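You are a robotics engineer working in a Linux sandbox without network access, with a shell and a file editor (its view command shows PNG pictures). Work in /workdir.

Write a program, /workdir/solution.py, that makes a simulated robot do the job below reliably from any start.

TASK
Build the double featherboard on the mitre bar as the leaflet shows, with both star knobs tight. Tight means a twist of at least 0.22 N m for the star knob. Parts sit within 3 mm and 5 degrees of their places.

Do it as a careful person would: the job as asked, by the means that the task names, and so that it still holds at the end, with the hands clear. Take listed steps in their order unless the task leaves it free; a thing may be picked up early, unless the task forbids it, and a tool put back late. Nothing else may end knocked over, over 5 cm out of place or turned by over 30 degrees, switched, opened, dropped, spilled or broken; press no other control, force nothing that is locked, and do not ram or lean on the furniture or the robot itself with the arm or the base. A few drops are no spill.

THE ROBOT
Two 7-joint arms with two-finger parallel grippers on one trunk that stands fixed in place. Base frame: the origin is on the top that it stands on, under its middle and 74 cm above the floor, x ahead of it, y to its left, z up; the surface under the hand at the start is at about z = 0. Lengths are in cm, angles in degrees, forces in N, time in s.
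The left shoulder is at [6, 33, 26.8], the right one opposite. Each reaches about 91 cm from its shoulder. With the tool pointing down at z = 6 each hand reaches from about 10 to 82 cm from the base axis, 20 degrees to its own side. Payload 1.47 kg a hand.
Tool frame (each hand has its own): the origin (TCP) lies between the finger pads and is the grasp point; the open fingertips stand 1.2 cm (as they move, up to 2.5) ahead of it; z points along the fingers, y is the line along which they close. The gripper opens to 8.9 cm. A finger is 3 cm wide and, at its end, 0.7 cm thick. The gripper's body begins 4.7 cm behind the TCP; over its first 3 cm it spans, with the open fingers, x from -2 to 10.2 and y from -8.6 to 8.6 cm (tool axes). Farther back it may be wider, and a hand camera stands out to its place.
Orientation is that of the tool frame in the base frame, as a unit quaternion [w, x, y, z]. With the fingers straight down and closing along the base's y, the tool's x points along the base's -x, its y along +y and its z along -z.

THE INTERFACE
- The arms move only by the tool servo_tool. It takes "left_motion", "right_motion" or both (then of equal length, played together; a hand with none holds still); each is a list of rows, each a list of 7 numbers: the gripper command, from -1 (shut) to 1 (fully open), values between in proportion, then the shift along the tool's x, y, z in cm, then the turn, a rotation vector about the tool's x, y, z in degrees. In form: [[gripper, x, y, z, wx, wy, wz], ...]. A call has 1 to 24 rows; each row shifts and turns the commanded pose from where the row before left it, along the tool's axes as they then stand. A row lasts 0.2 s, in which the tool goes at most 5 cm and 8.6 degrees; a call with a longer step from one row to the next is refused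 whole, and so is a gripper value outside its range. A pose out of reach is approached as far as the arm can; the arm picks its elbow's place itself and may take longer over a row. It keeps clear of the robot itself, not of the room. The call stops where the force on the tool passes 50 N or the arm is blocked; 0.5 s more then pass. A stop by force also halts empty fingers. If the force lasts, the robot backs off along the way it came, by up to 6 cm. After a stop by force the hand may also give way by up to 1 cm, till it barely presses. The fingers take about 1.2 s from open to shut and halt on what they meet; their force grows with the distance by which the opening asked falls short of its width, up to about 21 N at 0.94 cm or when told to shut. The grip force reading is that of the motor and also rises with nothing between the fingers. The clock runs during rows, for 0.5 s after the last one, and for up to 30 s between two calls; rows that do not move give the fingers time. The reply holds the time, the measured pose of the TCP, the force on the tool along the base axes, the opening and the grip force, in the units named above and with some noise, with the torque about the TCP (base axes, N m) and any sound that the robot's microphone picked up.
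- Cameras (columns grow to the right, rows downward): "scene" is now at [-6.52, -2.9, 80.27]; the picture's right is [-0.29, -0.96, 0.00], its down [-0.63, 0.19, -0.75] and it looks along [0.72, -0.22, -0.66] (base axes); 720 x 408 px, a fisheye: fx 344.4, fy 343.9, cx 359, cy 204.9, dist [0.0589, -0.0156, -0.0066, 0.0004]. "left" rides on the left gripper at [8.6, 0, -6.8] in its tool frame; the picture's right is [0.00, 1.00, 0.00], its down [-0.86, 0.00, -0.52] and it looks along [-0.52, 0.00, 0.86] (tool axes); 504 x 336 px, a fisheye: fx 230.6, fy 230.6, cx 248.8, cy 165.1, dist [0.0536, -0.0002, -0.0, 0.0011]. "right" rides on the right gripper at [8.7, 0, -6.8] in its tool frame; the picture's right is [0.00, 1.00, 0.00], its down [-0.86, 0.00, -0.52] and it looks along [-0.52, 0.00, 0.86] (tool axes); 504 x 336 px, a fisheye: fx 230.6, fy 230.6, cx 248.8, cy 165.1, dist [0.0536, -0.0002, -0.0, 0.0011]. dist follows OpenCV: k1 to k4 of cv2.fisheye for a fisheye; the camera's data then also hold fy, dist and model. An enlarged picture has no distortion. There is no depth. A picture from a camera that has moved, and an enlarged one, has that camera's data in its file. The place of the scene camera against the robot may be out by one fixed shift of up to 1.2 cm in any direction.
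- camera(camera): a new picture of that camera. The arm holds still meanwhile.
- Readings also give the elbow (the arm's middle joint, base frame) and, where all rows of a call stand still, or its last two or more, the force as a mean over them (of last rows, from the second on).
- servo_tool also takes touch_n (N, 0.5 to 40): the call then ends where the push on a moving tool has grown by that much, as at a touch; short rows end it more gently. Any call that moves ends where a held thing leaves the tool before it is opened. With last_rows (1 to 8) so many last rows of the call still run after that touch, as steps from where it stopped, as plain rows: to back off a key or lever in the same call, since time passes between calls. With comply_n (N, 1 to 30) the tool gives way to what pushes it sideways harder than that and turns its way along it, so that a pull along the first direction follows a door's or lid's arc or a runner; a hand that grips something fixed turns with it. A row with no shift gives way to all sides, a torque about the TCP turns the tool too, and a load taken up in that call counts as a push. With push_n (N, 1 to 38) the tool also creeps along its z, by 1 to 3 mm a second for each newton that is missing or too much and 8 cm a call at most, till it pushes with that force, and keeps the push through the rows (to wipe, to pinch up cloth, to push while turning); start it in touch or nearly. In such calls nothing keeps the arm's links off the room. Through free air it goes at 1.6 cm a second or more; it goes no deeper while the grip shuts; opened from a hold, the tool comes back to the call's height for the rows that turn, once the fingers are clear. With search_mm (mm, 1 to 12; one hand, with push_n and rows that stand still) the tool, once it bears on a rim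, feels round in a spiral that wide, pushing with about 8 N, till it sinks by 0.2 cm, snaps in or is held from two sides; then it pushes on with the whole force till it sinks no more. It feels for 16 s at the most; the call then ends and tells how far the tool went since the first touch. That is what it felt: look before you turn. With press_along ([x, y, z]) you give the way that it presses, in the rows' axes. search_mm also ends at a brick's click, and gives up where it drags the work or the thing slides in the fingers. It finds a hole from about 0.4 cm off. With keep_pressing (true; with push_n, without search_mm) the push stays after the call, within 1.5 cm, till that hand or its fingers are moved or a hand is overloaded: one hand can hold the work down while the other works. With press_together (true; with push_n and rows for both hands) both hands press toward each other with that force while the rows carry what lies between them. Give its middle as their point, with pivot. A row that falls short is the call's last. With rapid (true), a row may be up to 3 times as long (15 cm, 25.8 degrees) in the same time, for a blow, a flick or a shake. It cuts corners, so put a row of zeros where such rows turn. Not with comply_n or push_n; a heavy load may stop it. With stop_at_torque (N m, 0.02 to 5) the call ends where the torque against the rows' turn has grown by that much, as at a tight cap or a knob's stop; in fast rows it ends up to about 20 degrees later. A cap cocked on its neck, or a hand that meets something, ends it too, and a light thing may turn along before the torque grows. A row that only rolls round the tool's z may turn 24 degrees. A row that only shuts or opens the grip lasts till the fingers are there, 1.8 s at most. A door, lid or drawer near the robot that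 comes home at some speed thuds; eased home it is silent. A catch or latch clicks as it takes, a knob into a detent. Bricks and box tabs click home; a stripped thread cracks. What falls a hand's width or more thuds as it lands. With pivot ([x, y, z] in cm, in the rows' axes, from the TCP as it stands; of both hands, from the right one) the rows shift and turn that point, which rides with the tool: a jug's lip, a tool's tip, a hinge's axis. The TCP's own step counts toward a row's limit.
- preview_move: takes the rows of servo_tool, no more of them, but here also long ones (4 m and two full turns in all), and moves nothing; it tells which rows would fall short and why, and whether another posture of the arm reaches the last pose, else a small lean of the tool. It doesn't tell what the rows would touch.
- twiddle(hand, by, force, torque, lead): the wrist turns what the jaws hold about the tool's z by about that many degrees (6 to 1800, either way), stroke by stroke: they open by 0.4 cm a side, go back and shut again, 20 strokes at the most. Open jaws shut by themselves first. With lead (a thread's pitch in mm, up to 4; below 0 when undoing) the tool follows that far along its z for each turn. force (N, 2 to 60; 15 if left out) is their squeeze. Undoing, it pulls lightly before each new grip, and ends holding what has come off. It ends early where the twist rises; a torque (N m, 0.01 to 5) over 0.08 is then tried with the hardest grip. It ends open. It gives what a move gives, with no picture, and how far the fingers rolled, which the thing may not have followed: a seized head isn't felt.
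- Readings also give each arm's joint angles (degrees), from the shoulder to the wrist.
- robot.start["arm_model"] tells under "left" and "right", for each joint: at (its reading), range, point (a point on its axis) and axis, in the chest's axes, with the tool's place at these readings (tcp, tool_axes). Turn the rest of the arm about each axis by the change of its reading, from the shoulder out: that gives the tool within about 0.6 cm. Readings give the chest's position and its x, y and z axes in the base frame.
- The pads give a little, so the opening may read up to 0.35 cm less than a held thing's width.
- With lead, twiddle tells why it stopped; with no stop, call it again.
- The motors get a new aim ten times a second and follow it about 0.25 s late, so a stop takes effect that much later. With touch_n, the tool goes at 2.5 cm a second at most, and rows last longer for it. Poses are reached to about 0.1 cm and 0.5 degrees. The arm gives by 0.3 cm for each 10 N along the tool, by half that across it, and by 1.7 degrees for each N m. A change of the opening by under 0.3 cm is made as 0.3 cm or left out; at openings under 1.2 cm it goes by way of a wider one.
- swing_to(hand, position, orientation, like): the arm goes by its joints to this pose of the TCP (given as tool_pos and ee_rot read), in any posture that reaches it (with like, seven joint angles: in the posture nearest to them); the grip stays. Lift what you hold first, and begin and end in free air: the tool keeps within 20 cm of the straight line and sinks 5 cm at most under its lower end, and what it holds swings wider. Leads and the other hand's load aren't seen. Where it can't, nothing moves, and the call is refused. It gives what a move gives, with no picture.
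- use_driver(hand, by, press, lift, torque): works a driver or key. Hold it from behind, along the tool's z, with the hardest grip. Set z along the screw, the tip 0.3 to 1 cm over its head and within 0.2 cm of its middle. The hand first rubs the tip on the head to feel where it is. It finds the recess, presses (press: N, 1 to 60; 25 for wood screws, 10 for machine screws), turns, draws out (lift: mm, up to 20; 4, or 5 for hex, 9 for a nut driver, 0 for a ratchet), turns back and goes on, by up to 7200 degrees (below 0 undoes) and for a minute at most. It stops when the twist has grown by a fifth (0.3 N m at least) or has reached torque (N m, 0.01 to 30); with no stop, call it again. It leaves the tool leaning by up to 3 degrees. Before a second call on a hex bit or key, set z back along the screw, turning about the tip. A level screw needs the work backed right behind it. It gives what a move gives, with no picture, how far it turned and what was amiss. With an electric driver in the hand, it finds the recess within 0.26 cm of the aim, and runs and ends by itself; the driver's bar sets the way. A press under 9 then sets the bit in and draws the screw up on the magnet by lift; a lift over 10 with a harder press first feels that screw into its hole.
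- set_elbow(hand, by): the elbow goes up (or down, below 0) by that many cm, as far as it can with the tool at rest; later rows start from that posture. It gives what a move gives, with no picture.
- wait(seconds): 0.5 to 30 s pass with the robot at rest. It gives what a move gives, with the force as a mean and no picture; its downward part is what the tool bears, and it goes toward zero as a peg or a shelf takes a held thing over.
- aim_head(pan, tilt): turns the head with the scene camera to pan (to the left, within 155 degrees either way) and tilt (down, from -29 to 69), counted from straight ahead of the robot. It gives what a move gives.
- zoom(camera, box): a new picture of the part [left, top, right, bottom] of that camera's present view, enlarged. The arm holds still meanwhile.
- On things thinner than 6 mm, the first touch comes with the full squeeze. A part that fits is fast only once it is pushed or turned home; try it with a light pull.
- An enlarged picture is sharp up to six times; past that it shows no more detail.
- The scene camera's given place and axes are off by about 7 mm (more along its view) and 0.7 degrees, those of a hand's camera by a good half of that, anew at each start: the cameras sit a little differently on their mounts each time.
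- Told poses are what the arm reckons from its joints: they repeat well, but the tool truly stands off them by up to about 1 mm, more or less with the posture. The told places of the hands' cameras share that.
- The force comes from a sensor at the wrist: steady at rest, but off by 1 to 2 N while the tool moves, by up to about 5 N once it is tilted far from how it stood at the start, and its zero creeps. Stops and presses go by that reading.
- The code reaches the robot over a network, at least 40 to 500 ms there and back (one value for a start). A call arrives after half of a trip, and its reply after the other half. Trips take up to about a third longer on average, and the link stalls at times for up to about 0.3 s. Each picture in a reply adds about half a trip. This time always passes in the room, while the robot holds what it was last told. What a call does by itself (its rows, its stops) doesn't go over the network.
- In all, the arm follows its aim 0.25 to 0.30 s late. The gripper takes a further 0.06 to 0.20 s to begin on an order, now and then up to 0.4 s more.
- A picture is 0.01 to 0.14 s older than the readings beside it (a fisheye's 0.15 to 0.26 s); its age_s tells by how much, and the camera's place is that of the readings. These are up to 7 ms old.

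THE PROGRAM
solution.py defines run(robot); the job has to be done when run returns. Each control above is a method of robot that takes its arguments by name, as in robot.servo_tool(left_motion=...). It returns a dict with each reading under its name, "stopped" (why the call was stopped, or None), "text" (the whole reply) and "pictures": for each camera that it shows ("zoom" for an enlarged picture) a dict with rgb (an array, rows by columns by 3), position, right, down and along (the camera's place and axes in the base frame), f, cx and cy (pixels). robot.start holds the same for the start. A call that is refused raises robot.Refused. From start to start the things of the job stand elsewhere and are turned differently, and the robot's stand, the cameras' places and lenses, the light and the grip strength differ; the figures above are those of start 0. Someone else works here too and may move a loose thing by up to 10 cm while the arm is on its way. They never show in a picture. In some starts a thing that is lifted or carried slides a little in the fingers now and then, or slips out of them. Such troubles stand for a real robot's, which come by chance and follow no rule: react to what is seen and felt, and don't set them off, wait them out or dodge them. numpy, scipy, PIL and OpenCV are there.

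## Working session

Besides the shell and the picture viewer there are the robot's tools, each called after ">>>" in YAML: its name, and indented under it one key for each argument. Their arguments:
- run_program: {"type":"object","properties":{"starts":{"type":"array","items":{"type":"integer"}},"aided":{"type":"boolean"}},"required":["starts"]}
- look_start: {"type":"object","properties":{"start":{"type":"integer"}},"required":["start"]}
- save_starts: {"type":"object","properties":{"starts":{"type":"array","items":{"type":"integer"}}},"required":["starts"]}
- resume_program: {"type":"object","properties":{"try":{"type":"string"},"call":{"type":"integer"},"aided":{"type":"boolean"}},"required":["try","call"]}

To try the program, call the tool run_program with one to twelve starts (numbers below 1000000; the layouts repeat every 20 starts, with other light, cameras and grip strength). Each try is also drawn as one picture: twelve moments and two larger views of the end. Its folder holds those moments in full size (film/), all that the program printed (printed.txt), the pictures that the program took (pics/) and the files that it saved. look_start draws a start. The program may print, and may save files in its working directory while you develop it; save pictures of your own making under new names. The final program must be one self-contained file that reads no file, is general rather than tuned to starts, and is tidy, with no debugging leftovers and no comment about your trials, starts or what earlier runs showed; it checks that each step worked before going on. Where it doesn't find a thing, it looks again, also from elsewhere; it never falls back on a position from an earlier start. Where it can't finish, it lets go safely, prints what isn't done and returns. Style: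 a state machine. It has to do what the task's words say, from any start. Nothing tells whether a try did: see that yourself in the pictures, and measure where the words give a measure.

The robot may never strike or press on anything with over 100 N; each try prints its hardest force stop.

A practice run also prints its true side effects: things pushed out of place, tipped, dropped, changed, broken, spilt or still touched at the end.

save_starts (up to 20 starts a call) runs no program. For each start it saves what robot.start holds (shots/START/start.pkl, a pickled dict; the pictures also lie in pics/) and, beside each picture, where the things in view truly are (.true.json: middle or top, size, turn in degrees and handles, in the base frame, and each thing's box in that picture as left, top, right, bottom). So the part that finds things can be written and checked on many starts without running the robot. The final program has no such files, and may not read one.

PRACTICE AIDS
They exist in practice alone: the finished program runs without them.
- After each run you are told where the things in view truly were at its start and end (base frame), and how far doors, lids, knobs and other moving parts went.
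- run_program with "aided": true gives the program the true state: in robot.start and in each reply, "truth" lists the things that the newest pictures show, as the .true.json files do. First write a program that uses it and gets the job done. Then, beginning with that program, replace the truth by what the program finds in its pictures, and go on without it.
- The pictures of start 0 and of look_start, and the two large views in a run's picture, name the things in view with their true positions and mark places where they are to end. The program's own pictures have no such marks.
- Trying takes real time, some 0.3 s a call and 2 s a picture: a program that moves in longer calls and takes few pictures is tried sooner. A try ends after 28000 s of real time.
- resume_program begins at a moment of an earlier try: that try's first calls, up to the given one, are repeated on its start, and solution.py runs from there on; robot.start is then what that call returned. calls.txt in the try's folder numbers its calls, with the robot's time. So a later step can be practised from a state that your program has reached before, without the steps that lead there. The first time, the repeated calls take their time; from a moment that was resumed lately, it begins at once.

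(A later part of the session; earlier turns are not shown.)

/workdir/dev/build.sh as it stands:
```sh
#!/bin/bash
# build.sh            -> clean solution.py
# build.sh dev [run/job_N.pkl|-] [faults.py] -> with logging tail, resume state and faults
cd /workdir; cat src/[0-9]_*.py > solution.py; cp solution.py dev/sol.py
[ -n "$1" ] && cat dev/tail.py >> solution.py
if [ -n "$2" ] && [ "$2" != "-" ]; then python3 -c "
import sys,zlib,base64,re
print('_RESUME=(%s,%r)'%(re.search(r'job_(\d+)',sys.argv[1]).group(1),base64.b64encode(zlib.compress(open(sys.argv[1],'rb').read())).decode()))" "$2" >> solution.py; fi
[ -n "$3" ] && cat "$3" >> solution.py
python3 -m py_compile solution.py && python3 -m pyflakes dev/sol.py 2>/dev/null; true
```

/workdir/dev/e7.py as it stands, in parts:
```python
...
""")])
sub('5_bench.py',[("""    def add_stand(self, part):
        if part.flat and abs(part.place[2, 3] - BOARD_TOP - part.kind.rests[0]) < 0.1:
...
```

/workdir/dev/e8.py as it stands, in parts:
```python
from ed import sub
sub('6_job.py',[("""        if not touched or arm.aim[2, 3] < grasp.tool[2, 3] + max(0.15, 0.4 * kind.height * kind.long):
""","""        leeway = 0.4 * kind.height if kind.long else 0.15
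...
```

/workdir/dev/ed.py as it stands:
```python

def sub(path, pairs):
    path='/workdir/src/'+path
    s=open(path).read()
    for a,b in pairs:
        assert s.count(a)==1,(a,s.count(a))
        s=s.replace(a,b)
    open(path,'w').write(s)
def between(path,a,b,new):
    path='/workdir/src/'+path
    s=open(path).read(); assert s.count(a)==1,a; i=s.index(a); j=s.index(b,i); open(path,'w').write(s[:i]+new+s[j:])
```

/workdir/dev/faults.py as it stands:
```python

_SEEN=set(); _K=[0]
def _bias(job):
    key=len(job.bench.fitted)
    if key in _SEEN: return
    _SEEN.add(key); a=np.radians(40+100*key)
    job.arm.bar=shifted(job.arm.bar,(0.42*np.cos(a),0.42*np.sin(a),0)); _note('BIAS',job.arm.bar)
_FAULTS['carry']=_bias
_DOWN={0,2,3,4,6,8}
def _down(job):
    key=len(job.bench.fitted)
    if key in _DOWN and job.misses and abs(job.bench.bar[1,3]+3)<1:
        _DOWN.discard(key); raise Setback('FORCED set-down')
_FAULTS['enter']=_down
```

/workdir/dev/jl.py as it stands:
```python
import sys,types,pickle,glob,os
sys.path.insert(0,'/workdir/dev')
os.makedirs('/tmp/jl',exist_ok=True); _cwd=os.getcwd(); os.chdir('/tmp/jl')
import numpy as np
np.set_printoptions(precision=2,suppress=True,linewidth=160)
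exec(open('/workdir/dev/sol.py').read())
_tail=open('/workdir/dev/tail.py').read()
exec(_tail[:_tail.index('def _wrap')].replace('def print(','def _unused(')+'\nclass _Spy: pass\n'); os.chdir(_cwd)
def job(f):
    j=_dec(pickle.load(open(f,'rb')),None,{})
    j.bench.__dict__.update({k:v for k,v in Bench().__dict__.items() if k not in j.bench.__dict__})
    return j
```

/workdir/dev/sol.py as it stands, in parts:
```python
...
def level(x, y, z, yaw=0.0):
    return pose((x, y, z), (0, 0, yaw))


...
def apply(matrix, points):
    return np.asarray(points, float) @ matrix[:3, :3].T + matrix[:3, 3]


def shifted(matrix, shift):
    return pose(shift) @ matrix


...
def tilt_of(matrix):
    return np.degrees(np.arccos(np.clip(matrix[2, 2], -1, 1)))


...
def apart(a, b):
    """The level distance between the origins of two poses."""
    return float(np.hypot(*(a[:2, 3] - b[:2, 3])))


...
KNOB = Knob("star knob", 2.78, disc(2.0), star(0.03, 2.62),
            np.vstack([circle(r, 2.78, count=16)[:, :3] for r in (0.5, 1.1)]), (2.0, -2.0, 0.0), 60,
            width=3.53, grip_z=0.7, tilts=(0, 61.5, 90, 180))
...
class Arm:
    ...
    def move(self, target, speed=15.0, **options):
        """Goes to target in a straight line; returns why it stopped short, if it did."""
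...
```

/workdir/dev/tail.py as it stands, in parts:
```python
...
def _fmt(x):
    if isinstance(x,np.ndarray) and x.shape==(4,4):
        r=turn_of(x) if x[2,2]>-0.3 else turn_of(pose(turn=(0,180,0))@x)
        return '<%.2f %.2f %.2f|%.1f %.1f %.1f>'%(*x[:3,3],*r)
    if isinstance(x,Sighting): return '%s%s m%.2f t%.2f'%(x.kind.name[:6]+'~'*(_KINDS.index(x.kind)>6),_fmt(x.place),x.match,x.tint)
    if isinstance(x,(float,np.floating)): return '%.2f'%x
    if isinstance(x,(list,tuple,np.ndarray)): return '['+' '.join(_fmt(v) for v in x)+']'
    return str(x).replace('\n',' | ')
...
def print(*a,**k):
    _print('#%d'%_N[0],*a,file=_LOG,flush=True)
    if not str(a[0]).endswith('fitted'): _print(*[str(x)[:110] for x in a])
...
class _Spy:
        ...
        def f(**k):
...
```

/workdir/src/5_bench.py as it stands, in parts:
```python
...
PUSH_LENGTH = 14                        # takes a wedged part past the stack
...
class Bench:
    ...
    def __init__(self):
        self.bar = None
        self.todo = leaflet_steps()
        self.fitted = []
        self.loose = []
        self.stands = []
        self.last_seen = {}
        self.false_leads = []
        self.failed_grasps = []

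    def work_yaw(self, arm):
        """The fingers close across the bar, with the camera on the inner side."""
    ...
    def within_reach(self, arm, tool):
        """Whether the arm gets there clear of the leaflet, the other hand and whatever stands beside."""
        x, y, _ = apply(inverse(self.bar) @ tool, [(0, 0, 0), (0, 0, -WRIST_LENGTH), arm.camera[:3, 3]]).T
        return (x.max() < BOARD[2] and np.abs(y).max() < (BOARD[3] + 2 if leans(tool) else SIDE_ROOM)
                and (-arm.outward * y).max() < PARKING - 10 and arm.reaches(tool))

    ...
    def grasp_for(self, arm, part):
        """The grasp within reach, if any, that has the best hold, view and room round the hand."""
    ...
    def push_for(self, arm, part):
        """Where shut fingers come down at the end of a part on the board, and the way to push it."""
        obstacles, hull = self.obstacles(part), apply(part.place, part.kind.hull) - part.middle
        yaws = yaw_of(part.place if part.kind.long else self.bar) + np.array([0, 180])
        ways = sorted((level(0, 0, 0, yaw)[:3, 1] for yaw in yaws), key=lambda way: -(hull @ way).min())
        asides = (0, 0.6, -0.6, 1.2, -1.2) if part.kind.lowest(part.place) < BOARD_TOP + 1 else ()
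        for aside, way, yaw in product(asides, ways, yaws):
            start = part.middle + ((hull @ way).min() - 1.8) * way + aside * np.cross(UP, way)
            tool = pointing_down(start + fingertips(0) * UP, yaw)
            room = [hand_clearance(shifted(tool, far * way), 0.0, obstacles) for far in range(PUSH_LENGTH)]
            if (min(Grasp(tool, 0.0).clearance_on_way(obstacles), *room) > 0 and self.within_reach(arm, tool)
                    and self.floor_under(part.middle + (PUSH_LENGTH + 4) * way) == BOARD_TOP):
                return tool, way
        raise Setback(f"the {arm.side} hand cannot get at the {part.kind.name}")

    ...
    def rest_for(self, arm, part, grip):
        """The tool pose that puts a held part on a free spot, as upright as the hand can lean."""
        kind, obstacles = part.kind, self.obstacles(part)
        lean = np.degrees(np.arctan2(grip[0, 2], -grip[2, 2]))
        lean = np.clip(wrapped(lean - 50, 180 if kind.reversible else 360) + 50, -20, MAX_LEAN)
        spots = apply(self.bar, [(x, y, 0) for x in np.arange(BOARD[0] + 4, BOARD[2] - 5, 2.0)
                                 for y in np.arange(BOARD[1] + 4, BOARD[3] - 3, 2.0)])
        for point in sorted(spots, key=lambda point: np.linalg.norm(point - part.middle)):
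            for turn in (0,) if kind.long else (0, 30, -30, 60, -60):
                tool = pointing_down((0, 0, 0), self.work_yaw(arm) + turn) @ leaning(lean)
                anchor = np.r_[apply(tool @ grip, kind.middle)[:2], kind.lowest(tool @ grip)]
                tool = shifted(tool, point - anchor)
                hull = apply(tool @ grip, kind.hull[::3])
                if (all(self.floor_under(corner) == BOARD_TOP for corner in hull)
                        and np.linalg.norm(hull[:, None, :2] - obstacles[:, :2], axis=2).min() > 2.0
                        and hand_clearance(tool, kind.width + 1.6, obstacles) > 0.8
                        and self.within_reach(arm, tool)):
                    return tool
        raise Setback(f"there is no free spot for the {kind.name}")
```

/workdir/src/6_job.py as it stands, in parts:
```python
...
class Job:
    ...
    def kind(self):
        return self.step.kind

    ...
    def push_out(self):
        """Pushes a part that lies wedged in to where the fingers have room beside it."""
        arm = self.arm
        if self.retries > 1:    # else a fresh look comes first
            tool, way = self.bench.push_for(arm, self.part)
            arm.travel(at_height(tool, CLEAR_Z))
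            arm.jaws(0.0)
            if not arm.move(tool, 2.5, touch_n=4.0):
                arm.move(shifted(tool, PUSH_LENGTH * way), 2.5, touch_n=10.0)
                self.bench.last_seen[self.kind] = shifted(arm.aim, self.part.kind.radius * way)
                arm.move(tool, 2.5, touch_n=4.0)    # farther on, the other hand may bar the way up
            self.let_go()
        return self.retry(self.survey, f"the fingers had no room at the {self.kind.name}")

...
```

```bash
cd /workdir; R=runs/060_start7711; grep -n DROP $R/log.txt | cut -c1-50; awk '/DROP/{c++} c>=2' $R/log.txt | grep -v "resting\|sunk\|> enter\|> miss\|> start_th\|loose  \[\]\|True} \[\]" | awk '!/held/ || h++<3' | cut -c1-190 | head -130; grep -v "^   truth" $R/trace.txt | awk '$1>=566 && $1<=600' | cut -c1-220
```

```text
138:  #308 DROP 3.74 [('star k', [28.8, -1.7, 10.5
243:  #378 DROP 0.98 [('star k', [28.5, 1.4, 10.8]
  #378 DROP 0.98 [('star k', [28.5, 1.4, 10.8], 107.0, 0), ('star k', [29.1, -16.0, 3.9], 81.0, 162)]
#378 the star knob slipped in the fingers or out of them
#378 > recover 
#380 > verify 
  #385 verify <-0.02 0.29 0.02|0.0 0.0 39.4> 0.22 absent: []
#385 > choose star knob
  #386 studs <28.58 -3.07 2.00|0.0 0.0 0.0> True [-4.50] 0.61
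#386 > approach 
  #390 loose {'fallen': True} [star k<29.03 -15.61 5.81|-0.7 -0.0 3.3> m0.64 t1.19]
#390 the star knob has moved
#390 > choose star knob
#390 > approach 
  #390 grasp_for <28.96 -16.74 5.81|-15.1 -16.0 -85.7> 5.13
  #393 loose  [star k<29.17 -16.28 2.00|0.0 0.0 53.0> m0.61 t1.13]
  #393 loose {'fallen': True} [star k<29.17 -16.28 2.00|0.0 0.0 53.0> m0.61 t1.13]
  #394 loose  [star k<29.24 -16.44 2.03|0.0 0.0 49.8> m0.56 t1.09]
  #394 loose {'fallen': True} [star k<29.24 -16.44 2.03|0.0 0.0 49.8> m0.56 t1.09]
#400 the star knob does not lie as it seemed
#400 > approach 
  #404 loose  [star k<29.09 -15.59 1.97|0.0 0.0 51.4> m0.56 t1.44]
  #404 loose {'fallen': True} [star k<29.09 -15.59 1.97|0.0 0.0 51.4> m0.56 t1.44]
  #405 loose  [star k<29.08 -15.60 1.97|0.0 0.0 51.2> m0.70 t1.42]
  #405 loose {'fallen': True} [star k<29.08 -15.60 1.97|0.0 0.0 51.2> m0.70 t1.42]
  #405 grasp_for <29.02 -16.02 5.04|-8.6 7.4 98.5> 5.13
#411 > grasp 
  #411 grasp_for <28.87 -17.37 4.61|-17.3 15.0 97.3> 5.13
  #418 held <0.42 -0.00 3.60|-26.1 -6.8 148.1> <1.09 0.01 3.80|0.5 0.5 150.5> 0.62 star k ref
#418 > carry 
  #423 held <1.03 0.01 3.74|0.5 0.5 150.5> <1.03 -0.02 3.76|1.0 1.5 150.6> 0.53 star k 
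#426 > sight_stud 
  #429 studs <28.58 -3.05 2.00|0.0 0.0 0.0> True [-4.50] 0.92
  #430 held <1.03 -0.02 3.76|1.0 1.5 150.6> <1.03 -0.02 3.76|1.1 1.9 150.3> 0.62 star k 
#523 the star knob does not go onto the studs
#523 > recover 
#525 > set_down 
  #525 rest_for <36.95 -12.76 5.90|0.7 -1.3 60.0>
#533 > choose star knob
#533 > approach 
  #537 loose  [star k<36.95 -12.01 1.96|0.0 0.0 30.0> m0.61 t0.82]
  #537 loose {'fallen': True} [star k<36.45 -11.93 4.61|-0.2 1.0 -30.1> m0.87 t0.96]
  #537 grasp_for <37.57 -11.93 4.74|31.2 -0.0 177.2> 5.13
#543 > grasp 
  #543 grasp_for <37.62 -11.92 4.74|31.2 -0.0 177.2> 5.13
#546 the star knob has to be stood up
#546 > set_down 
  #546 rest_for <38.52 -13.27 5.53|-48.3 48.2 80.3>
#561 > choose star knob
#561 > approach 
  #566 loose {'fallen': True} [star k<37.81 -13.82 3.70|-76.2 64.2 76.9> m0.84 t1.01]
#566 > push_out 
#575 the fingers had no room at the star knob
#575 > survey 
  #581 loose {'fallen': True} [star k<37.85 -8.73 3.66|-67.8 66.5 68.8> m0.58 t1.05]
#581 > choose star knob
#581 > approach 
  #584 loose {'fallen': True} [star k<37.76 -8.79 3.69|-68.4 68.1 69.3> m0.76 t1.05]
#584 > push_out 
#593 the fingers had no room at the star knob
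#593 > survey 
  #599 loose {'fallen': True} [star k<37.82 -8.74 3.63|-67.1 68.2 67.3> m0.61 t1.24]
#599 > choose star knob
#599 > approach 
  #602 loose {'fallen': True} [star k<37.68 -8.85 3.69|-67.9 69.0 68.3> m0.79 t1.12]
#602 > push_out 
#611 the fingers had no room at the star knob
#611 > survey 
  #617 loose {'fallen': True} [star k<34.00 -7.54 9.23|-58.4 44.9 93.6> m0.55 t1.16]
#617 > choose star knob
#617 > approach 
  #617 grasp_for <33.48 -5.69 11.51|1.6 -2.1 74.3> 4.43
  #621 loose {'fallen': True} [star k<37.68 -8.77 3.71|-69.2 70.5 67.9> m0.64 t1.00]
#621 the star knob has moved
#621 > choose star knob
#621 > approach 
  #624 loose {'fallen': True} [star k<37.65 -8.77 3.79|-67.9 69.3 67.0> m0.79 t1.12]
#624 > push_out 
#633 the fingers had no room at the star knob
#633 > survey 
  #639 loose {'fallen': True} [star k<38.79 -7.46 3.72|-71.4 71.1 67.3> m0.56 t0.92]
#639 > choose star knob
#639 > approach 
  #642 loose {'fallen': True} [star k<37.57 -8.81 3.65|-66.9 69.7 66.9> m0.81 t1.08]
#642 > push_out 
#651 the fingers had no room at the star knob
#651 > survey 
  #657 loose {'fallen': True} [star k<34.45 -7.00 10.05|-67.7 71.7 66.0> m0.59 t1.22]
#657 > choose star knob
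#657 > approach 
  #657 grasp_for <34.60 -4.47 11.41|16.3 -15.3 92.4> 5.13
  #661 loose {'fallen': True} [star k<37.45 -8.75 3.59|-65.2 71.6 67.5> m0.72 t1.14]
#661 the star knob has moved
#661 > choose star knob
#661 > approach 
  #664 loose {'fallen': True} [star k<37.46 -8.81 3.65|-65.5 70.2 66.7> m0.78 t1.13]
#664 > push_out 
#673 the fingers had no room at the star knob
#673 > survey 
  #679 loose {'fallen': True} [star k<38.66 -7.44 3.70|-70.7 71.9 67.0> m0.62 t1.05]
#679 > choose star knob
#679 > approach 
  #682 loose {'fallen': True} [star k<37.44 -8.77 3.70|-66.2 70.3 65.6> m0.82 t1.15]
#682 > push_out 
#691 the fingers had no room at the star knob
#691 > survey 
#697 > choose star knob
#697 > search 
  #701 loose {'fallen': True} [star k<38.39 -8.71 3.89|-68.2 70.1 68.0> m0.66 t1.25]
#701 > choose star knob
#701 > approach 
  #704 loose {'fallen': True} [star k<37.48 -8.77 3.70|-66.8 70.0 66.2> m0.80 t1.13]
#704 > push_out 
#713 the fingers had no room at the star knob
#713 > give_up 
#715 not done: star knob
#715 max left elbow y 33.09
566 zoom {'camera': 'right', 'box': [213, 81, 286, 146]}
567 swing_to right 1013.1 [37.53, -15.82, 20.02] F [0.0, 0.2, 0.5] T [-0.05, 0.0, -0.01] w 8.84 e -28.38 j4 140.9 j7 -165.3 g 0.0  
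568 servo_tool right 1014.2 [37.55, -15.77, 15.06] F [0.2, 0.0, 0.6] T [-0.01, 0.01, -0.01] w 8.84 e -28.7 j4 145.8 j7 -163.6 g 0.1  
569 servo_tool right 1016.2 [37.54, -15.77, 14.98] F [0.1, 0.0, 0.6] T [-0.02, 0.01, -0.01] w 0.0 e -28.7 j4 145.9 j7 -163.6 g 17.6  
570 servo_tool right 1020.5 [37.57, -15.77, 6.06] F [0.2, 0.0, 0.5] T [-0.03, 0.02, -0.01] w 0.0 e -30.09 j4 151.3 j7 -154.1 g 18.0  
571 servo_tool right 1023.9 [37.58, -10.06, 5.99] F [0.1, -1.1, 1.2] T [-0.03, 0.0, -0.01] w 0.0 e -30.29 j4 145.1 j7 -139.5 g 17.5 stopped in row 14 (right hand): the force on the tool changed by as much as was asked; t
572 servo_tool right 1027.0 [37.61, -15.81, 5.97] F [0.1, 0.1, 0.4] T [-0.04, 0.0, 0.0] w 0.0 e -30.22 j4 151.4 j7 -153.9 g 17.6  
573 servo_tool right 1028.1 [37.62, -15.83, 5.96] F [0.1, 0.2, 0.5] T [-0.05, 0.01, -0.01] w 1.2 e -30.22 j4 151.4 j7 -153.9 g 0.1  
574 servo_tool right 1028.9 [37.62, -15.83, 5.96] F [-0.1, 0.1, 0.5] T [-0.04, -0.02, -0.01] w 1.2 e -30.22 j4 151.4 j7 -153.9 g 0.1  
575 servo_tool right 1031.4 [37.57, -15.75, 15.86] F [0.1, 0.0, 0.3] T [-0.03, 0.01, -0.01] w 1.2 e -29.19 j4 145.2 j7 -162.8 g 0.1  
576 servo_tool right 1032.5 [37.55, -15.79, 20.01] F [0.0, 0.1, 0.6] T [-0.03, 0.0, -0.01] w 1.2 e -28.8 j4 141.0 j7 -164.3 g 0.1  
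577 swing_to right 1038.1 [35.53, -30.05, 23.98] F [0.0, 0.1, 0.7] T [-0.04, -0.01, -0.01] w 1.2 e -25.81 j4 146.0 j7 81.8 g 0.0  
578 aim_head right 1039.2 [35.54, -30.04, 23.98] F [-0.1, 0.1, 0.6] T [-0.04, -0.02, -0.01] w 1.2 e -25.81 j4 146.0 j7 81.8 g 0.0  
579 camera {'camera': 'scene'}
580 zoom {'camera': 'scene', 'box': [359, 134, 556, 272]}
581 zoom {'camera': 'scene', 'box': [184, 134, 386, 272]}
582 swing_to right 1057.6 [37.89, -7.33, 22.98] F [0.2, -0.1, 0.6] T [-0.01, 0.03, -0.01] w 1.2 e -28.79 j4 128.5 j7 -61.4 g 0.0  
583 servo_tool right 1059.5 [37.89, -7.33, 22.98] F [0.2, 0.0, 0.5] T [-0.01, 0.02, -0.01] w 8.88 e -28.79 j4 128.5 j7 -61.4 g 0.1  
584 zoom {'camera': 'right', 'box': [212, 79, 286, 146]}
585 swing_to right 1063.4 [37.75, -10.57, 20.02] F [0.2, -0.1, 0.5] T [-0.02, 0.02, -0.01] w 8.88 e -28.19 j4 135.6 j7 22.3 g 0.0  
586 servo_tool right 1064.5 [37.75, -10.66, 14.96] F [0.0, 0.2, 0.3] T [-0.05, -0.01, -0.01] w 8.88 e -28.49 j4 140.6 j7 25.1 g 0.1  
587 servo_tool right 1066.5 [37.76, -10.65, 14.97] F [0.1, -0.1, 0.6] T [-0.02, 0.0, -0.01] w 0.0 e -28.49 j4 140.6 j7 25.1 g 17.7  
588 servo_tool right 1070.8 [37.8, -10.64, 6.16] F [0.2, 0.0, 0.6] T [-0.03, 0.02, -0.01] w 0.0 e -30.5 j4 145.5 j7 39.6 g 17.4  
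589 servo_tool right 1072.2 [37.81, -9.99, 6.24] F [0.1, -1.4, 1.4] T [0.0, 0.02, -0.01] w 0.0 e -30.59 j4 144.4 j7 41.9 g 17.1 stopped in row 4 (right hand): the force on the tool changed by as much as was asked; the co
590 servo_tool right 1073.2 [37.75, -10.55, 6.14] F [0.2, -0.1, 0.6] T [-0.01, 0.03, -0.01] w 0.0 e -30.6 j4 145.2 j7 40.1 g 17.4  
591 servo_tool right 1074.5 [37.79, -10.63, 6.19] F [0.2, -2.1, 1.6] T [-0.02, 0.02, -0.02] w 1.16 e -30.6 j4 145.2 j7 39.9 g 0.1  
592 servo_tool right 1075.4 [37.8, -10.68, 6.22] F [0.0, -2.2, 1.9] T [-0.03, 0.0, -0.02] w 1.12 e -30.5 j4 145.3 j7 39.7 g 0.0  
593 servo_tool right 1077.8 [37.75, -10.58, 16.09] F [0.3, 0.1, 0.6] T [-0.03, 0.04, -0.01] w 1.2 e -28.6 j4 139.5 j7 25.0 g 0.0  
594 servo_tool right 1078.9 [37.74, -10.55, 20.08] F [0.2, -0.1, 0.4] T [0.0, 0.03, -0.01] w 1.2 e -28.52 j4 135.5 j7 23.5 g 0.0  
595 swing_to right 1080.9 [35.48, -30.01, 24.0] F [0.3, 0.1, 0.4] T [-0.02, 0.04, -0.01] w 1.2 e -25.9 j4 146.0 j7 81.7 g 0.2  
596 aim_head right 1082.0 [35.49, -29.99, 23.98] F [0.3, -0.1, 0.5] T [-0.01, 0.04, -0.01] w 1.2 e -25.9 j4 146.0 j7 81.5 g 0.0  
597 camera {'camera': 'scene'}
598 zoom {'camera': 'scene', 'box': [359, 134, 556, 272]}
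599 zoom {'camera': 'scene', 'box': [184, 134, 386, 272]}
600 swing_to right 1100.3 [37.87, -7.33, 23.04] F [0.2, -0.2, 0.7] T [0.0, 0.03, -0.01] w 1.2 e -29.01 j4 128.4 j7 -60.6 g 0.1  
```

```bash
cd /workdir/dev; python3 - <<'EOF'
from ed import sub
sub('5_bench.py',[("""        self.failed_grasps = []
""","""        self.failed_grasps = []
        self.barred_way = np.zeros(3)
"""),
("""        ways = sorted((level(0, 0, 0, yaw)[:3, 1] for yaw in yaws), key=lambda way: -(hull @ way).min())
""","""        ways = sorted((level(0, 0, 0, yaw)[:3, 1] for yaw in yaws), key=lambda way: -(hull @ way).min())
"""),
("""        for aside, way, yaw in product(asides, ways, yaws):
""","""        pushes = sorted(product(asides, ways, yaws), key=lambda push: push[1] @ self.barred_way > 0.5)
        for aside, way, yaw in pushes:
"""),
("""        \"\"\"The tool pose that puts a held part on a free spot, as upright as the hand can lean.\"\"\"
""","""        \"\"\"Gives a held part a free spot, where it can be taken again; returns the tool pose for it.

        The part comes to stand as upright as the hand can lean.
        \"\"\"
"""),
("""                hull = apply(tool @ grip, kind.hull[::3])
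""","""                part.place = tool @ grip
                hull = apply(part.place, kind.hull[::3])
"""),
("""                        and self.within_reach(arm, tool)):
                    return tool
""","""                        and self.within_reach(arm, tool) and self.grasp_for(arm, part)):
                    return tool
""")])
sub('6_job.py',[("""                arm.move(shifted(tool, PUSH_LENGTH * way), 2.5, touch_n=10.0)
""","""                if arm.move(shifted(tool, PUSH_LENGTH * way), 2.5, touch_n=10.0):
                    self.bench.barred_way = way
""")])
EOF
./build.sh; cd /workdir/dev; ls ../runs/060_start7711/job_*; cat > t_rf.py <<'EOF'
exec(open('/workdir/dev/jl.py').read())
import time
R='/workdir/runs/060_start7711/'
j=job(R+'job_561.pkl'); b=j.bench; arm=j.arms[1]; p=[o for o in b.loose if o.kind is KNOB][0]
print(_fmt(p),_fmt(j.grip))
t=time.time(); tool=b.rest_for(arm,p,j.grip); print(_fmt(tool),_fmt(p),tilt_of(p.place),time.time()-t)
j=job(R+'job_599.pkl'); b=j.bench; arm=j.arms[1]; p=[o for o in b.loose if o.kind is KNOB][0]
print(_fmt(p)); print(_fmt(b.push_for(arm,p))); b.barred_way=np.array([0,1.,0]); print(_fmt(b.push_for(arm,p)))
# every set-down of the earlier campaigns: old spot against new
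import re
for log in sorted(glob.glob('/workdir/runs/05[89]*/log.txt')+glob.glob('/workdir/runs/060*/log.txt')):
    L=open(log).read(); d=log[:-7]; jobs=sorted(int(f.split('_')[-1][:-4]) for f in glob.glob(d+'job_*'))
    for m in re.finditer(r'#(\d+) rest_for (<.*>)',L):
        nxt=[k for k in jobs if k>int(m.group(1))]
        if not nxt: continue
        j=job(d+'job_%d.pkl'%nxt[0]); b=j.bench
        p=min((o for o in b.loose if o.kind.name==j.kind.name),key=lambda o:apart(o.place,j.part.place))
        t=time.time()
        try: r=_fmt(b.rest_for(j.arm,p,j.grip))
        except Setback as e: r=str(e)
        print(d[14:],p.kind.name[:6],m.group(2),r,'%.1f'%(time.time()-t),flush=True)
EOF
timeout 570 python3 t_rf.py
```

```text
../runs/060_start7711/job_115.pkl
../runs/060_start7711/job_147.pkl
../runs/060_start7711/job_185.pkl
../runs/060_start7711/job_212.pkl
../runs/060_start7711/job_249.pkl
../runs/060_start7711/job_280.pkl
../runs/060_start7711/job_315.pkl
../runs/060_start7711/job_356.pkl
../runs/060_start7711/job_385.pkl
../runs/060_start7711/job_390.pkl
../runs/060_start7711/job_47.pkl
../runs/060_start7711/job_533.pkl
../runs/060_start7711/job_561.pkl
../runs/060_start7711/job_581.pkl
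../runs/060_start7711/job_599.pkl
../runs/060_start7711/job_617.pkl
../runs/060_start7711/job_621.pkl
../runs/060_start7711/job_639.pkl
../runs/060_start7711/job_657.pkl
../runs/060_start7711/job_661.pkl
../runs/060_start7711/job_679.pkl
../runs/060_start7711/job_697.pkl
../runs/060_start7711/job_701.pkl
../runs/060_start7711/job_83.pkl
star k<38.54 -13.38 4.38|-89.6 52.1 43.2> m1.00 t1.00 <-1.05 -0.00 0.45|23.3 6.4 148.5>
<40.52 -13.27 5.53|-48.3 48.2 80.3> star k<40.52 -13.36 4.40|-89.7 52.0 43.3> m1.00 t1.00 100.12202268944593 0.3052198886871338
star k<37.82 -8.74 3.63|-67.1 68.2 67.3> m0.61 t1.24
[<37.88 -10.59 6.05|-0.0 -0.0 -180.0> [0.00 1.00 0.00]]
[<37.88 -4.09 6.05|0.0 -0.0 0.0> [-0.00 -1.00 0.00]]
058_start7600/ walnut <44.52 13.99 4.32|0.1 0.1 -90.0> <44.52 13.99 4.32|0.1 0.1 -90.0> 0.2
058_start7605/ walnut <40.51 17.41 4.37|-0.2 -0.2 -90.0> <40.51 17.41 4.37|-0.2 -0.2 -90.0> 0.2
058_start7605/ spacer <35.27 18.38 4.75|32.3 56.0 -53.8> <35.27 18.38 4.75|32.3 56.0 -53.8> 0.3
058_start7608/ star k <37.06 -20.05 4.93|-32.3 56.0 53.8> <37.06 -20.05 4.93|-32.3 56.0 53.8> 0.3
058_start7614/ star k <42.47 -5.30 5.00|-48.2 48.3 80.3> <42.47 -5.30 5.00|-48.2 48.3 80.3> 2.3
058_start7616/ spacer <37.21 8.23 4.64|32.4 56.0 -53.9> <23.21 8.21 4.64|32.4 56.0 -53.9> 0.5
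058_start7616/ star k <37.74 -15.68 5.21|-2.6 9.8 29.8> <37.74 -15.68 5.21|-2.6 9.8 29.8> 0.3
058_start7616/ star k <38.55 -18.23 5.49|-48.2 48.3 80.2> <40.55 -18.23 5.49|-48.2 48.3 80.2> 0.5
058_start7616/ star k <38.55 -18.17 4.81|-48.2 48.3 80.2> <38.55 -18.17 4.81|-48.2 48.3 80.2> 0.3
058_start7634/ star k <42.57 -21.27 4.87|-48.2 48.3 80.2> <42.57 -21.27 4.87|-48.2 48.3 80.2> 0.3
058_start7634/ star k <40.57 -21.25 5.45|-48.2 48.3 80.2> <40.57 -21.25 5.45|-48.2 48.3 80.2> 0.2
058_start7634/ star k <40.57 -21.20 4.85|-48.2 48.3 80.2> <40.57 -21.20 4.85|-48.2 48.3 80.2> 0.3
058_start7654/ star k <37.06 3.06 4.87|32.4 56.0 -54.0> <37.06 3.06 4.87|32.4 56.0 -54.0> 0.4
059_start7700/ star k <37.12 -15.95 4.79|-32.3 56.0 53.8> <37.12 -15.95 4.79|-32.3 56.0 53.8> 0.3
059_start7708/ star k <40.50 -16.12 5.61|-48.2 48.3 80.2> <40.50 -16.12 5.61|-48.2 48.3 80.2> 0.2
059_start7708/ star k <38.51 -18.08 4.84|-48.2 48.3 80.2> <38.51 -18.08 4.84|-48.2 48.3 80.2> 0.2
059_start7708/ star k <40.50 -16.21 5.52|-48.2 48.3 80.2> <40.50 -16.21 5.52|-48.2 48.3 80.2> 0.2
059_start7708/ star k <40.51 -18.03 4.75|-46.4 46.5 80.9> <40.51 -18.03 4.75|-46.4 46.5 80.9> 0.3
060_start7705/ star k <31.14 -16.06 5.45|-32.3 56.0 53.7> <31.14 -16.06 5.45|-32.3 56.0 53.7> 0.2
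060_start7705/ star k <35.16 -14.09 4.87|-32.3 56.0 53.7> <35.16 -14.09 4.87|-32.3 56.0 53.7> 0.2
060_start7706/ star k <22.97 13.04 4.78|30.3 52.2 -54.9> <22.97 13.04 4.78|30.3 52.2 -54.9> 0.3
060_start7706/ star k <25.75 -20.56 5.42|-16.1 60.5 26.8> <25.75 -20.56 5.42|-16.1 60.5 26.8> 0.3
060_start7706/ star k <25.63 -20.50 5.02|-16.1 60.5 26.8> <25.63 -20.50 5.02|-16.1 60.5 26.8> 5.4
060_start7711/ star k <36.95 -12.76 5.90|0.7 -1.3 60.0> <36.95 -12.76 5.90|0.7 -1.3 60.0> 0.3
060_start7711/ star k <38.52 -13.27 5.53|-48.3 48.2 80.3> <40.52 -13.27 5.53|-48.3 48.2 80.3> 0.3
060_start7716/ star k <35.20 -24.15 4.88|-32.4 56.0 53.8> <35.20 -24.15 4.88|-32.4 56.0 53.8> 0.3
```

```bash
cd /workdir; dev/build.sh dev runs/060_start7711/job_533.pkl
```

```text
(no output)
```

>>> resume_program:
  try: "runs/060_start7711"
  call: 533
  aided: true

```text
start 7711: the program ran to its end; ended at 1425 s after 175 calls; force stops 0; side effects: none; picture: runs/061_start7711/film.png
truly, at the start (base frame, cm): walnut comb middle [41.7, 21.3, 2.8], turned -86.0 degrees; maple comb middle [41.7, -27.8, 2.8], turned -93.0 degrees; clamp strap middle [40.5, -3.0, 3.2], turned -90.0 degrees; spacer middle [31.5, 17.0, 3.1], turned -90.0 degrees; thick washer middle [25.0, 17.0, 3.3], turned -90.0 degrees; spacer middle [31.5, 23.0, 3.1], turned -90.0 degrees; thick washer middle [25.0, 23.0, 3.3], turned -90.0 degrees; star knob middle [29.5, -23.0, 3.4], turned -90.0 degrees; star knob middle [29.5, -30.5, 3.4], turned -90.0 degrees; featherboard kit board middle [34.5, -3.0, 1.8], turned -90.0 degrees; featherboard leaflet middle [63.3, -0.6, 13.3], turned -91.0 degrees; mitre bar middle [28.5, -3.0, 6.1], turned -90.0 degrees
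truly, at the end (base frame, cm): walnut comb middle [29.7, -3.8, 3.7], turned -89.0 degrees; maple comb middle [29.6, -3.7, 7.5], turned -89.0 degrees; clamp strap middle [28.4, -3.0, 8.7], turned -89.0 degrees; spacer middle [28.5, -7.4, 5.6], turned -89.0 degrees; thick washer middle [28.6, -7.4, 9.2], turned -89.0 degrees; spacer middle [28.5, 1.6, 5.6], turned -88.0 degrees; thick washer middle [28.4, 1.5, 9.2], turned -89.0 degrees; star knob middle [28.4, 1.5, 10.8], turned 107.0 degrees; star knob middle [28.6, -7.5, 10.8], turned -17.0 degrees; mitre bar middle [28.5, -3.0, 6.1], turned -89.0 degrees; featherboard kit board middle [34.5, -3.0, 1.8], turned -90.0 degrees; featherboard leaflet middle [63.3, -0.6, 13.3], turned -91.0 degrees
the star knob has to be stood up
the star knob has to be stood up
the fingers had no room at the star knob
the fingers had no room at the star knob
the star knob has to be stood up
the featherboard is built
max left elbow y 26.02
```

```bash
cd /workdir; dev/build.sh dev runs/060_start7711/job_561.pkl
```

```text
(no output)
```

>>> resume_program:
  try: "runs/060_start7711"
  call: 561
  aided: true

```text
start 7711: the program ran to its end; ended at 1356 s after 110 calls; force stops 0; side effects: none; picture: runs/062_start7711/film.png
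truly, at the start (base frame, cm): walnut comb middle [41.7, 21.3, 2.8], turned -86.0 degrees; maple comb middle [41.7, -27.8, 2.8], turned -93.0 degrees; clamp strap middle [40.5, -3.0, 3.2], turned -90.0 degrees; spacer middle [31.5, 17.0, 3.1], turned -90.0 degrees; thick washer middle [25.0, 17.0, 3.3], turned -90.0 degrees; spacer middle [31.5, 23.0, 3.1], turned -90.0 degrees; thick washer middle [25.0, 23.0, 3.3], turned -90.0 degrees; star knob middle [29.5, -23.0, 3.4], turned -90.0 degrees; star knob middle [29.5, -30.5, 3.4], turned -90.0 degrees; featherboard kit board middle [34.5, -3.0, 1.8], turned -90.0 degrees; featherboard leaflet middle [63.3, -0.6, 13.3], turned -91.0 degrees; mitre bar middle [28.5, -3.0, 6.1], turned -90.0 degrees
truly, at the end (base frame, cm): walnut comb middle [29.7, -3.9, 3.7], turned -89.0 degrees; maple comb middle [29.6, -3.8, 7.5], turned -89.0 degrees; clamp strap middle [28.4, -3.1, 8.7], turned -90.0 degrees; thick washer middle [28.5, -7.6, 9.2], turned -90.0 degrees; thick washer middle [28.4, 1.4, 9.2], turned -90.0 degrees; star knob middle [28.4, 1.4, 10.8], turned 107.0 degrees; star knob middle [28.5, -7.6, 10.8], turned -31.0 degrees; mitre bar middle [28.5, -3.1, 6.1], turned -89.0 degrees; featherboard kit board middle [34.5, -3.0, 1.8], turned -90.0 degrees; featherboard leaflet middle [63.3, -0.6, 13.3], turned -91.0 degrees
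the fingers had no room at the star knob
the fingers had no room at the star knob
the star knob has to be stood up
the featherboard is built
max left elbow y 26.01
```

```bash
cd /workdir; R=runs/061_start7711; grep -v "resting\|sunk\|> enter\|> miss\|> start_th\|loose  \[\]\|True} \[\]" $R/log.txt | cut -c1-170 | head -70; grep -v "^   truth" $R/trace.txt | awk '$1>=560 && $1<=600' | cut -c1-200
```

```text
#533 > choose star knob
#533 > approach 
  #537 loose  [star k<36.96 -12.01 1.99|0.0 0.0 29.8> m0.60 t0.86]
  #537 loose {'fallen': True} [star k<36.45 -11.91 4.62|-0.3 0.9 -30.0> m0.87 t1.05]
  #537 grasp_for <37.58 -11.91 4.74|31.3 -0.0 177.3> 5.13
#543 > grasp 
  #543 grasp_for <37.64 -11.91 4.76|31.3 -0.0 177.3> 5.13
#546 the star knob has to be stood up
#546 > set_down 
  #546 rest_for <37.14 -15.07 5.48|-32.3 56.0 53.8>
#562 > choose star knob
#562 > approach 
  #567 loose {'fallen': True} [star k<36.87 -15.89 3.74|-99.3 43.5 99.5> m0.89 t1.20]
  #567 grasp_for <35.72 -14.65 5.52|-4.1 9.4 47.2> 5.13
#573 > grasp 
  #573 grasp_for <35.70 -14.60 5.56|-4.1 9.4 47.2> 5.13
#576 the star knob has to be stood up
#576 > set_down 
  #576 grasp_for <36.52 -14.01 5.52|-15.7 15.7 89.0> 5.13
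  #576 rest_for <36.52 -15.28 5.07|-48.3 48.2 80.3>
#593 > choose star knob
#593 > approach 
  #593 grasp_for <36.58 -13.63 5.51|-7.9 7.8 89.9> 4.43
  #598 loose {'fallen': True} [star k<36.59 -13.65 3.85|-70.6 69.1 72.2> m0.74 t0.83]
#598 > push_out 
#607 the fingers had no room at the star knob
#607 > survey 
#613 > choose star knob
#613 > search 
  #617 loose {'fallen': True} [star k<36.12 -3.27 3.65|-58.6 76.5 59.0> m0.73 t1.03]
#617 > choose star knob
#617 > approach 
  #620 loose {'fallen': True} [star k<36.03 -3.36 3.80|-58.1 75.4 58.2> m0.85 t1.13]
#620 > push_out 
#631 the fingers had no room at the star knob
#631 > survey 
  #637 loose {'fallen': True} [star k<36.10 -15.85 2.63|-42.5 45.4 77.7> m0.66 t1.48]
#637 > choose star knob
#637 > approach 
  #637 grasp_for <36.21 -14.39 5.17|-8.2 7.6 94.0> 5.13
  #640 loose {'fallen': True} [star k<35.90 -15.95 2.74|-42.5 48.3 75.4> m0.93 t1.41]
  #640 grasp_for <36.08 -14.47 5.24|-8.5 7.5 96.6> 5.13
#645 > grasp 
  #645 grasp_for <36.07 -14.47 5.24|-8.4 7.6 95.5> 5.13
#648 the star knob has to be stood up
#648 > set_down 
  #648 grasp_for <36.41 -13.80 5.21|7.3 7.0 -149.2> 5.13
  #648 rest_for <37.10 -15.00 4.90|-32.3 56.0 53.8>
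#665 > choose star knob
#665 > approach 
  #665 grasp_for <36.39 -13.75 5.07|7.2 7.2 -149.1> 5.13
  #670 loose  [star k<36.54 -14.12 1.95|0.0 0.0 -2.3> m0.95 t0.94]
  #670 loose {'fallen': True} [star k<36.55 -14.12 2.00|0.0 0.0 -2.2> m0.95 t1.02]
#676 > grasp 
  #680 held <0.89 0.00 3.11|0.1 0.0 89.9> <0.98 0.00 3.04|-0.2 0.2 90.0> 0.84 star k ref
#680 > carry 
  #685 held <0.92 0.00 3.10|-0.2 0.2 90.0> <0.92 0.00 3.09|-0.1 0.3 89.9> 0.83 star k 
#693 > tighten 
  #698 tight 1747.00
#698 > verify 
  #706 verify <-0.03 0.07 0.06|0.0 0.0 13.2> 0.84 absent: []
#706 star knob fitted
#706 > finish 
#708 the featherboard is built
#708 max left elbow y 26.02
560 servo_tool right 1002.3 [38.18, -16.97, 11.32] F [-1.9, 1.5, 3.2] T [-0.49, -0.33, -0.11] w 4.72 e -21.5 j4 128.1 j7 -164.0 g 0.1  
561 servo_tool right 1003.4 [38.18, -16.92, 13.65] F [-1.8, 1.6, 3.0] T [-0.48, -0.32, -0.1] w 4.72 e -22.42 j4 128.3 j7 -161.2 g 0.0  
562 servo_tool right 1004.4 [38.22, -16.97, 15.99] F [-2.0, 1.6, 3.0] T [-0.48, -0.32, -0.11] w 4.72 e -23.7 j4 128.2 j7 -157.8 g 0.1  
563 servo_tool right 1005.4 [38.18, -16.96, 17.99] F [-1.8, 1.5, 3.1] T [-0.48, -0.32, -0.09] w 4.72 e -24.7 j4 128.0 j7 -155.0 g 0.0  
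564 servo_tool right 1006.2 [38.27, -17.03, 19.97] F [-2.0, 1.3, 3.0] T [-0.46, -0.32, -0.13] w 4.72 e -26.11 j4 127.4 j7 -151.6 g 0.1  
565 swing_to right 1009.4 [36.26, -13.52, 19.98] F [0.0, -0.1, 0.5] T [-0.02, -0.01, -0.01] w 4.72 e -27.4 j4 140.7 j7 -104.2 g 0.2  
566 servo_tool right 1011.1 [36.2, -13.47, 19.97] F [0.1, 0.1, 0.5] T [-0.04, 0.0, -0.01] w 8.84 e -27.41 j4 140.6 j7 -104.1 g 0.1  
567 zoom {'camera': 'right', 'box': [212, 95, 286, 160]}
568 servo_tool right 1013.9 [36.09, -15.09, 20.04] F [-0.1, 0.3, 0.8] T [-0.08, -0.03, -0.01] w 8.84 e -29.02 j4 140.0 j7 -124.0 g 0.0  
569 servo_tool right 1015.4 [36.1, -15.1, 20.04] F [-0.1, 0.4, 0.8] T [-0.1, -0.03, -0.01] w 5.12 e -29.02 j4 140.0 j7 -123.9 g 0.1  
570 servo_tool right 1016.5 [36.06, -15.09, 14.89] F [-0.2, 0.4, 0.7] T [-0.09, -0.04, 0.0] w 5.12 e -29.3 j4 145.0 j7 -124.1 g 0.0  
571 servo_tool right 1019.7 [36.13, -15.09, 9.03] F [-0.1, 0.2, 1.0] T [-0.07, -0.04, -0.01] w 5.12 e -29.89 j4 148.9 j7 -122.5 g 0.1  
572 servo_tool right 1020.8 [36.13, -15.09, 9.04] F [-0.2, 0.1, 1.0] T [-0.06, -0.05, -0.01] w 5.12 e -29.89 j4 148.9 j7 -122.5 g 0.0  
573 zoom {'camera': 'right', 'box': [212, 152, 288, 218]}
574 servo_tool right 1022.1 [36.13, -15.08, 9.04] F [-0.2, 0.2, 1.0] T [-0.07, -0.05, -0.01] w 5.12 e -29.89 j4 148.9 j7 -122.5 g 0.0  
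575 servo_tool right 1024.5 [35.68, -14.64, 5.62] F [-0.1, 0.3, 1.1] T [-0.09, -0.04, 0.0] w 5.12 e -30.4 j4 150.7 j7 -120.0 g 0.1  
576 servo_tool right 1026.6 [35.67, -14.64, 5.63] F [0.0, 0.3, 1.2] T [-0.08, -0.02, 0.0] w 4.0 e -30.4 j4 150.7 j7 -120.0 g 22.2  
577 servo_tool right 1028.2 [35.67, -14.62, 7.63] F [-0.1, 0.3, 0.6] T [-0.1, -0.04, 0.0] w 4.0 e -30.1 j4 150.0 j7 -121.3 g 20.9  
578 servo_tool right 1030.0 [35.63, -14.6, 20.08] F [0.1, 0.2, 0.5] T [-0.07, -0.01, 0.0] w 4.0 e -28.99 j4 140.1 j7 -122.8 g 21.5  
579 swing_to right 1031.9 [36.53, -15.33, 19.93] F [-1.9, 1.0, 3.1] T [-0.55, -0.12, -0.25] w 4.0 e -26.8 j4 154.0 j7 -138.1 g 21.5  
580 servo_tool right 1032.8 [36.5, -15.24, 17.54] F [-1.7, 1.3, 3.2] T [-0.56, -0.11, -0.22] w 4.0 e -28.11 j4 154.7 j7 -141.6 g 21.1  
581 servo_tool right 1033.6 [36.56, -15.22, 15.02] F [-1.8, 1.2, 3.3] T [-0.57, -0.12, -0.23] w 4.0 e -29.91 j4 154.9 j7 -145.5 g 21.5  
582 servo_tool right 1034.5 [36.53, -15.23, 12.55] F [-1.7, 1.1, 3.2] T [-0.56, -0.12, -0.24] w 4.0 e -31.92 j4 154.8 j7 -149.3 g 21.2  
583 servo_tool right 1035.3 [36.57, -15.23, 10.09] F [-1.7, 1.4, 3.1] T [-0.57, -0.12, -0.23] w 4.0 e -33.99 j4 154.2 j7 -153.2 g 21.7  
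584 servo_tool right 1036.2 [36.51, -15.26, 7.62] F [-1.9, 1.2, 3.0] T [-0.54, -0.12, -0.25] w 4.0 e -36.02 j4 153.3 j7 -157.1 g 21.4  
585 servo_tool right 1039.8 [36.58, -15.21, 5.09] F [-1.8, 1.1, 3.8] T [-0.56, -0.14, -0.27] w 4.0 e -37.98 j4 151.8 j7 -161.1 g 21.8 stopped in row 15 (right hand): the force on the tool changed by a
586 servo_tool right 1041.1 [36.56, -15.2, 5.08] F [-1.9, 1.2, 3.4] T [-0.56, -0.12, -0.25] w 5.16 e -37.98 j4 151.8 j7 -161.1 g 0.1  
587 servo_tool right 1042.3 [36.48, -16.92, 5.97] F [-2.0, 1.2, 3.1] T [-0.54, -0.13, -0.27] w 5.16 e -37.71 j4 152.4 j7 -159.6 g 0.0  
588 servo_tool right 1043.2 [36.5, -17.44, 6.25] F [-1.7, 1.2, 3.3] T [-0.55, -0.11, -0.23] w 5.16 e -37.61 j4 152.4 j7 -159.2 g 0.0  
589 servo_tool right 1044.3 [36.52, -17.44, 8.39] F [-1.7, 1.1, 3.2] T [-0.52, -0.11, -0.22] w 5.16 e -35.8 j4 153.4 j7 -156.0 g 0.1  
590 servo_tool right 1045.3 [36.52, -17.43, 10.55] F [-1.9, 1.2, 3.3] T [-0.56, -0.12, -0.25] w 5.16 e -34.02 j4 154.1 j7 -152.8 g 0.0  
591 servo_tool right 1046.4 [36.55, -17.41, 12.81] F [-1.8, 1.3, 3.0] T [-0.51, -0.12, -0.25] w 5.16 e -32.2 j4 154.5 j7 -149.5 g 0.1  
592 servo_tool right 1047.5 [36.48, -17.41, 14.93] F [-1.8, 1.2, 3.1] T [-0.54, -0.12, -0.24] w 5.16 e -30.61 j4 154.6 j7 -146.4 g 0.3  
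593 servo_tool right 1048.3 [36.48, -17.41, 16.03] F [-1.8, 1.2, 3.3] T [-0.54, -0.11, -0.24] w 5.16 e -29.89 j4 154.5 j7 -144.7 g 0.0  
594 servo_tool right 1049.3 [36.43, -17.41, 18.02] F [-1.7, 1.2, 3.5] T [-0.57, -0.12, -0.24] w 5.16 e -28.7 j4 154.2 j7 -141.8 g 0.1  
595 servo_tool right 1050.1 [36.48, -17.42, 20.04] F [-1.6, 1.2, 3.2] T [-0.55, -0.11, -0.22] w 5.16 e -27.6 j4 153.5 j7 -138.9 g 0.0  
596 swing_to right 1052.0 [36.53, -14.23, 19.98] F [-0.3, 0.3, 0.8] T [-0.08, -0.05, -0.02] w 5.16 e -26.69 j4 144.5 j7 -86.8 g 0.0  
597 servo_tool right 1053.5 [36.53, -14.23, 19.98] F [-0.1, 0.2, 0.9] T [-0.08, -0.02, -0.01] w 8.88 e -26.69 j4 144.5 j7 -86.9 g 0.0  
598 zoom {'camera': 'right', 'box': [209, 102, 290, 178]}
599 swing_to right 1056.8 [36.55, -15.53, 19.98] F [0.0, 0.0, 0.4] T [-0.02, 0.0, -0.01] w 8.84 e -28.3 j4 142.2 j7 -165.4 g 0.1  
600 servo_tool right 1057.8 [36.5, -15.46, 15.01] F [0.1, -0.1, 0.6] T [-0.01, 0.01, -0.01] w 8.88 e -28.5 j4 147.1 j7 -163.8 g 0.1  
```

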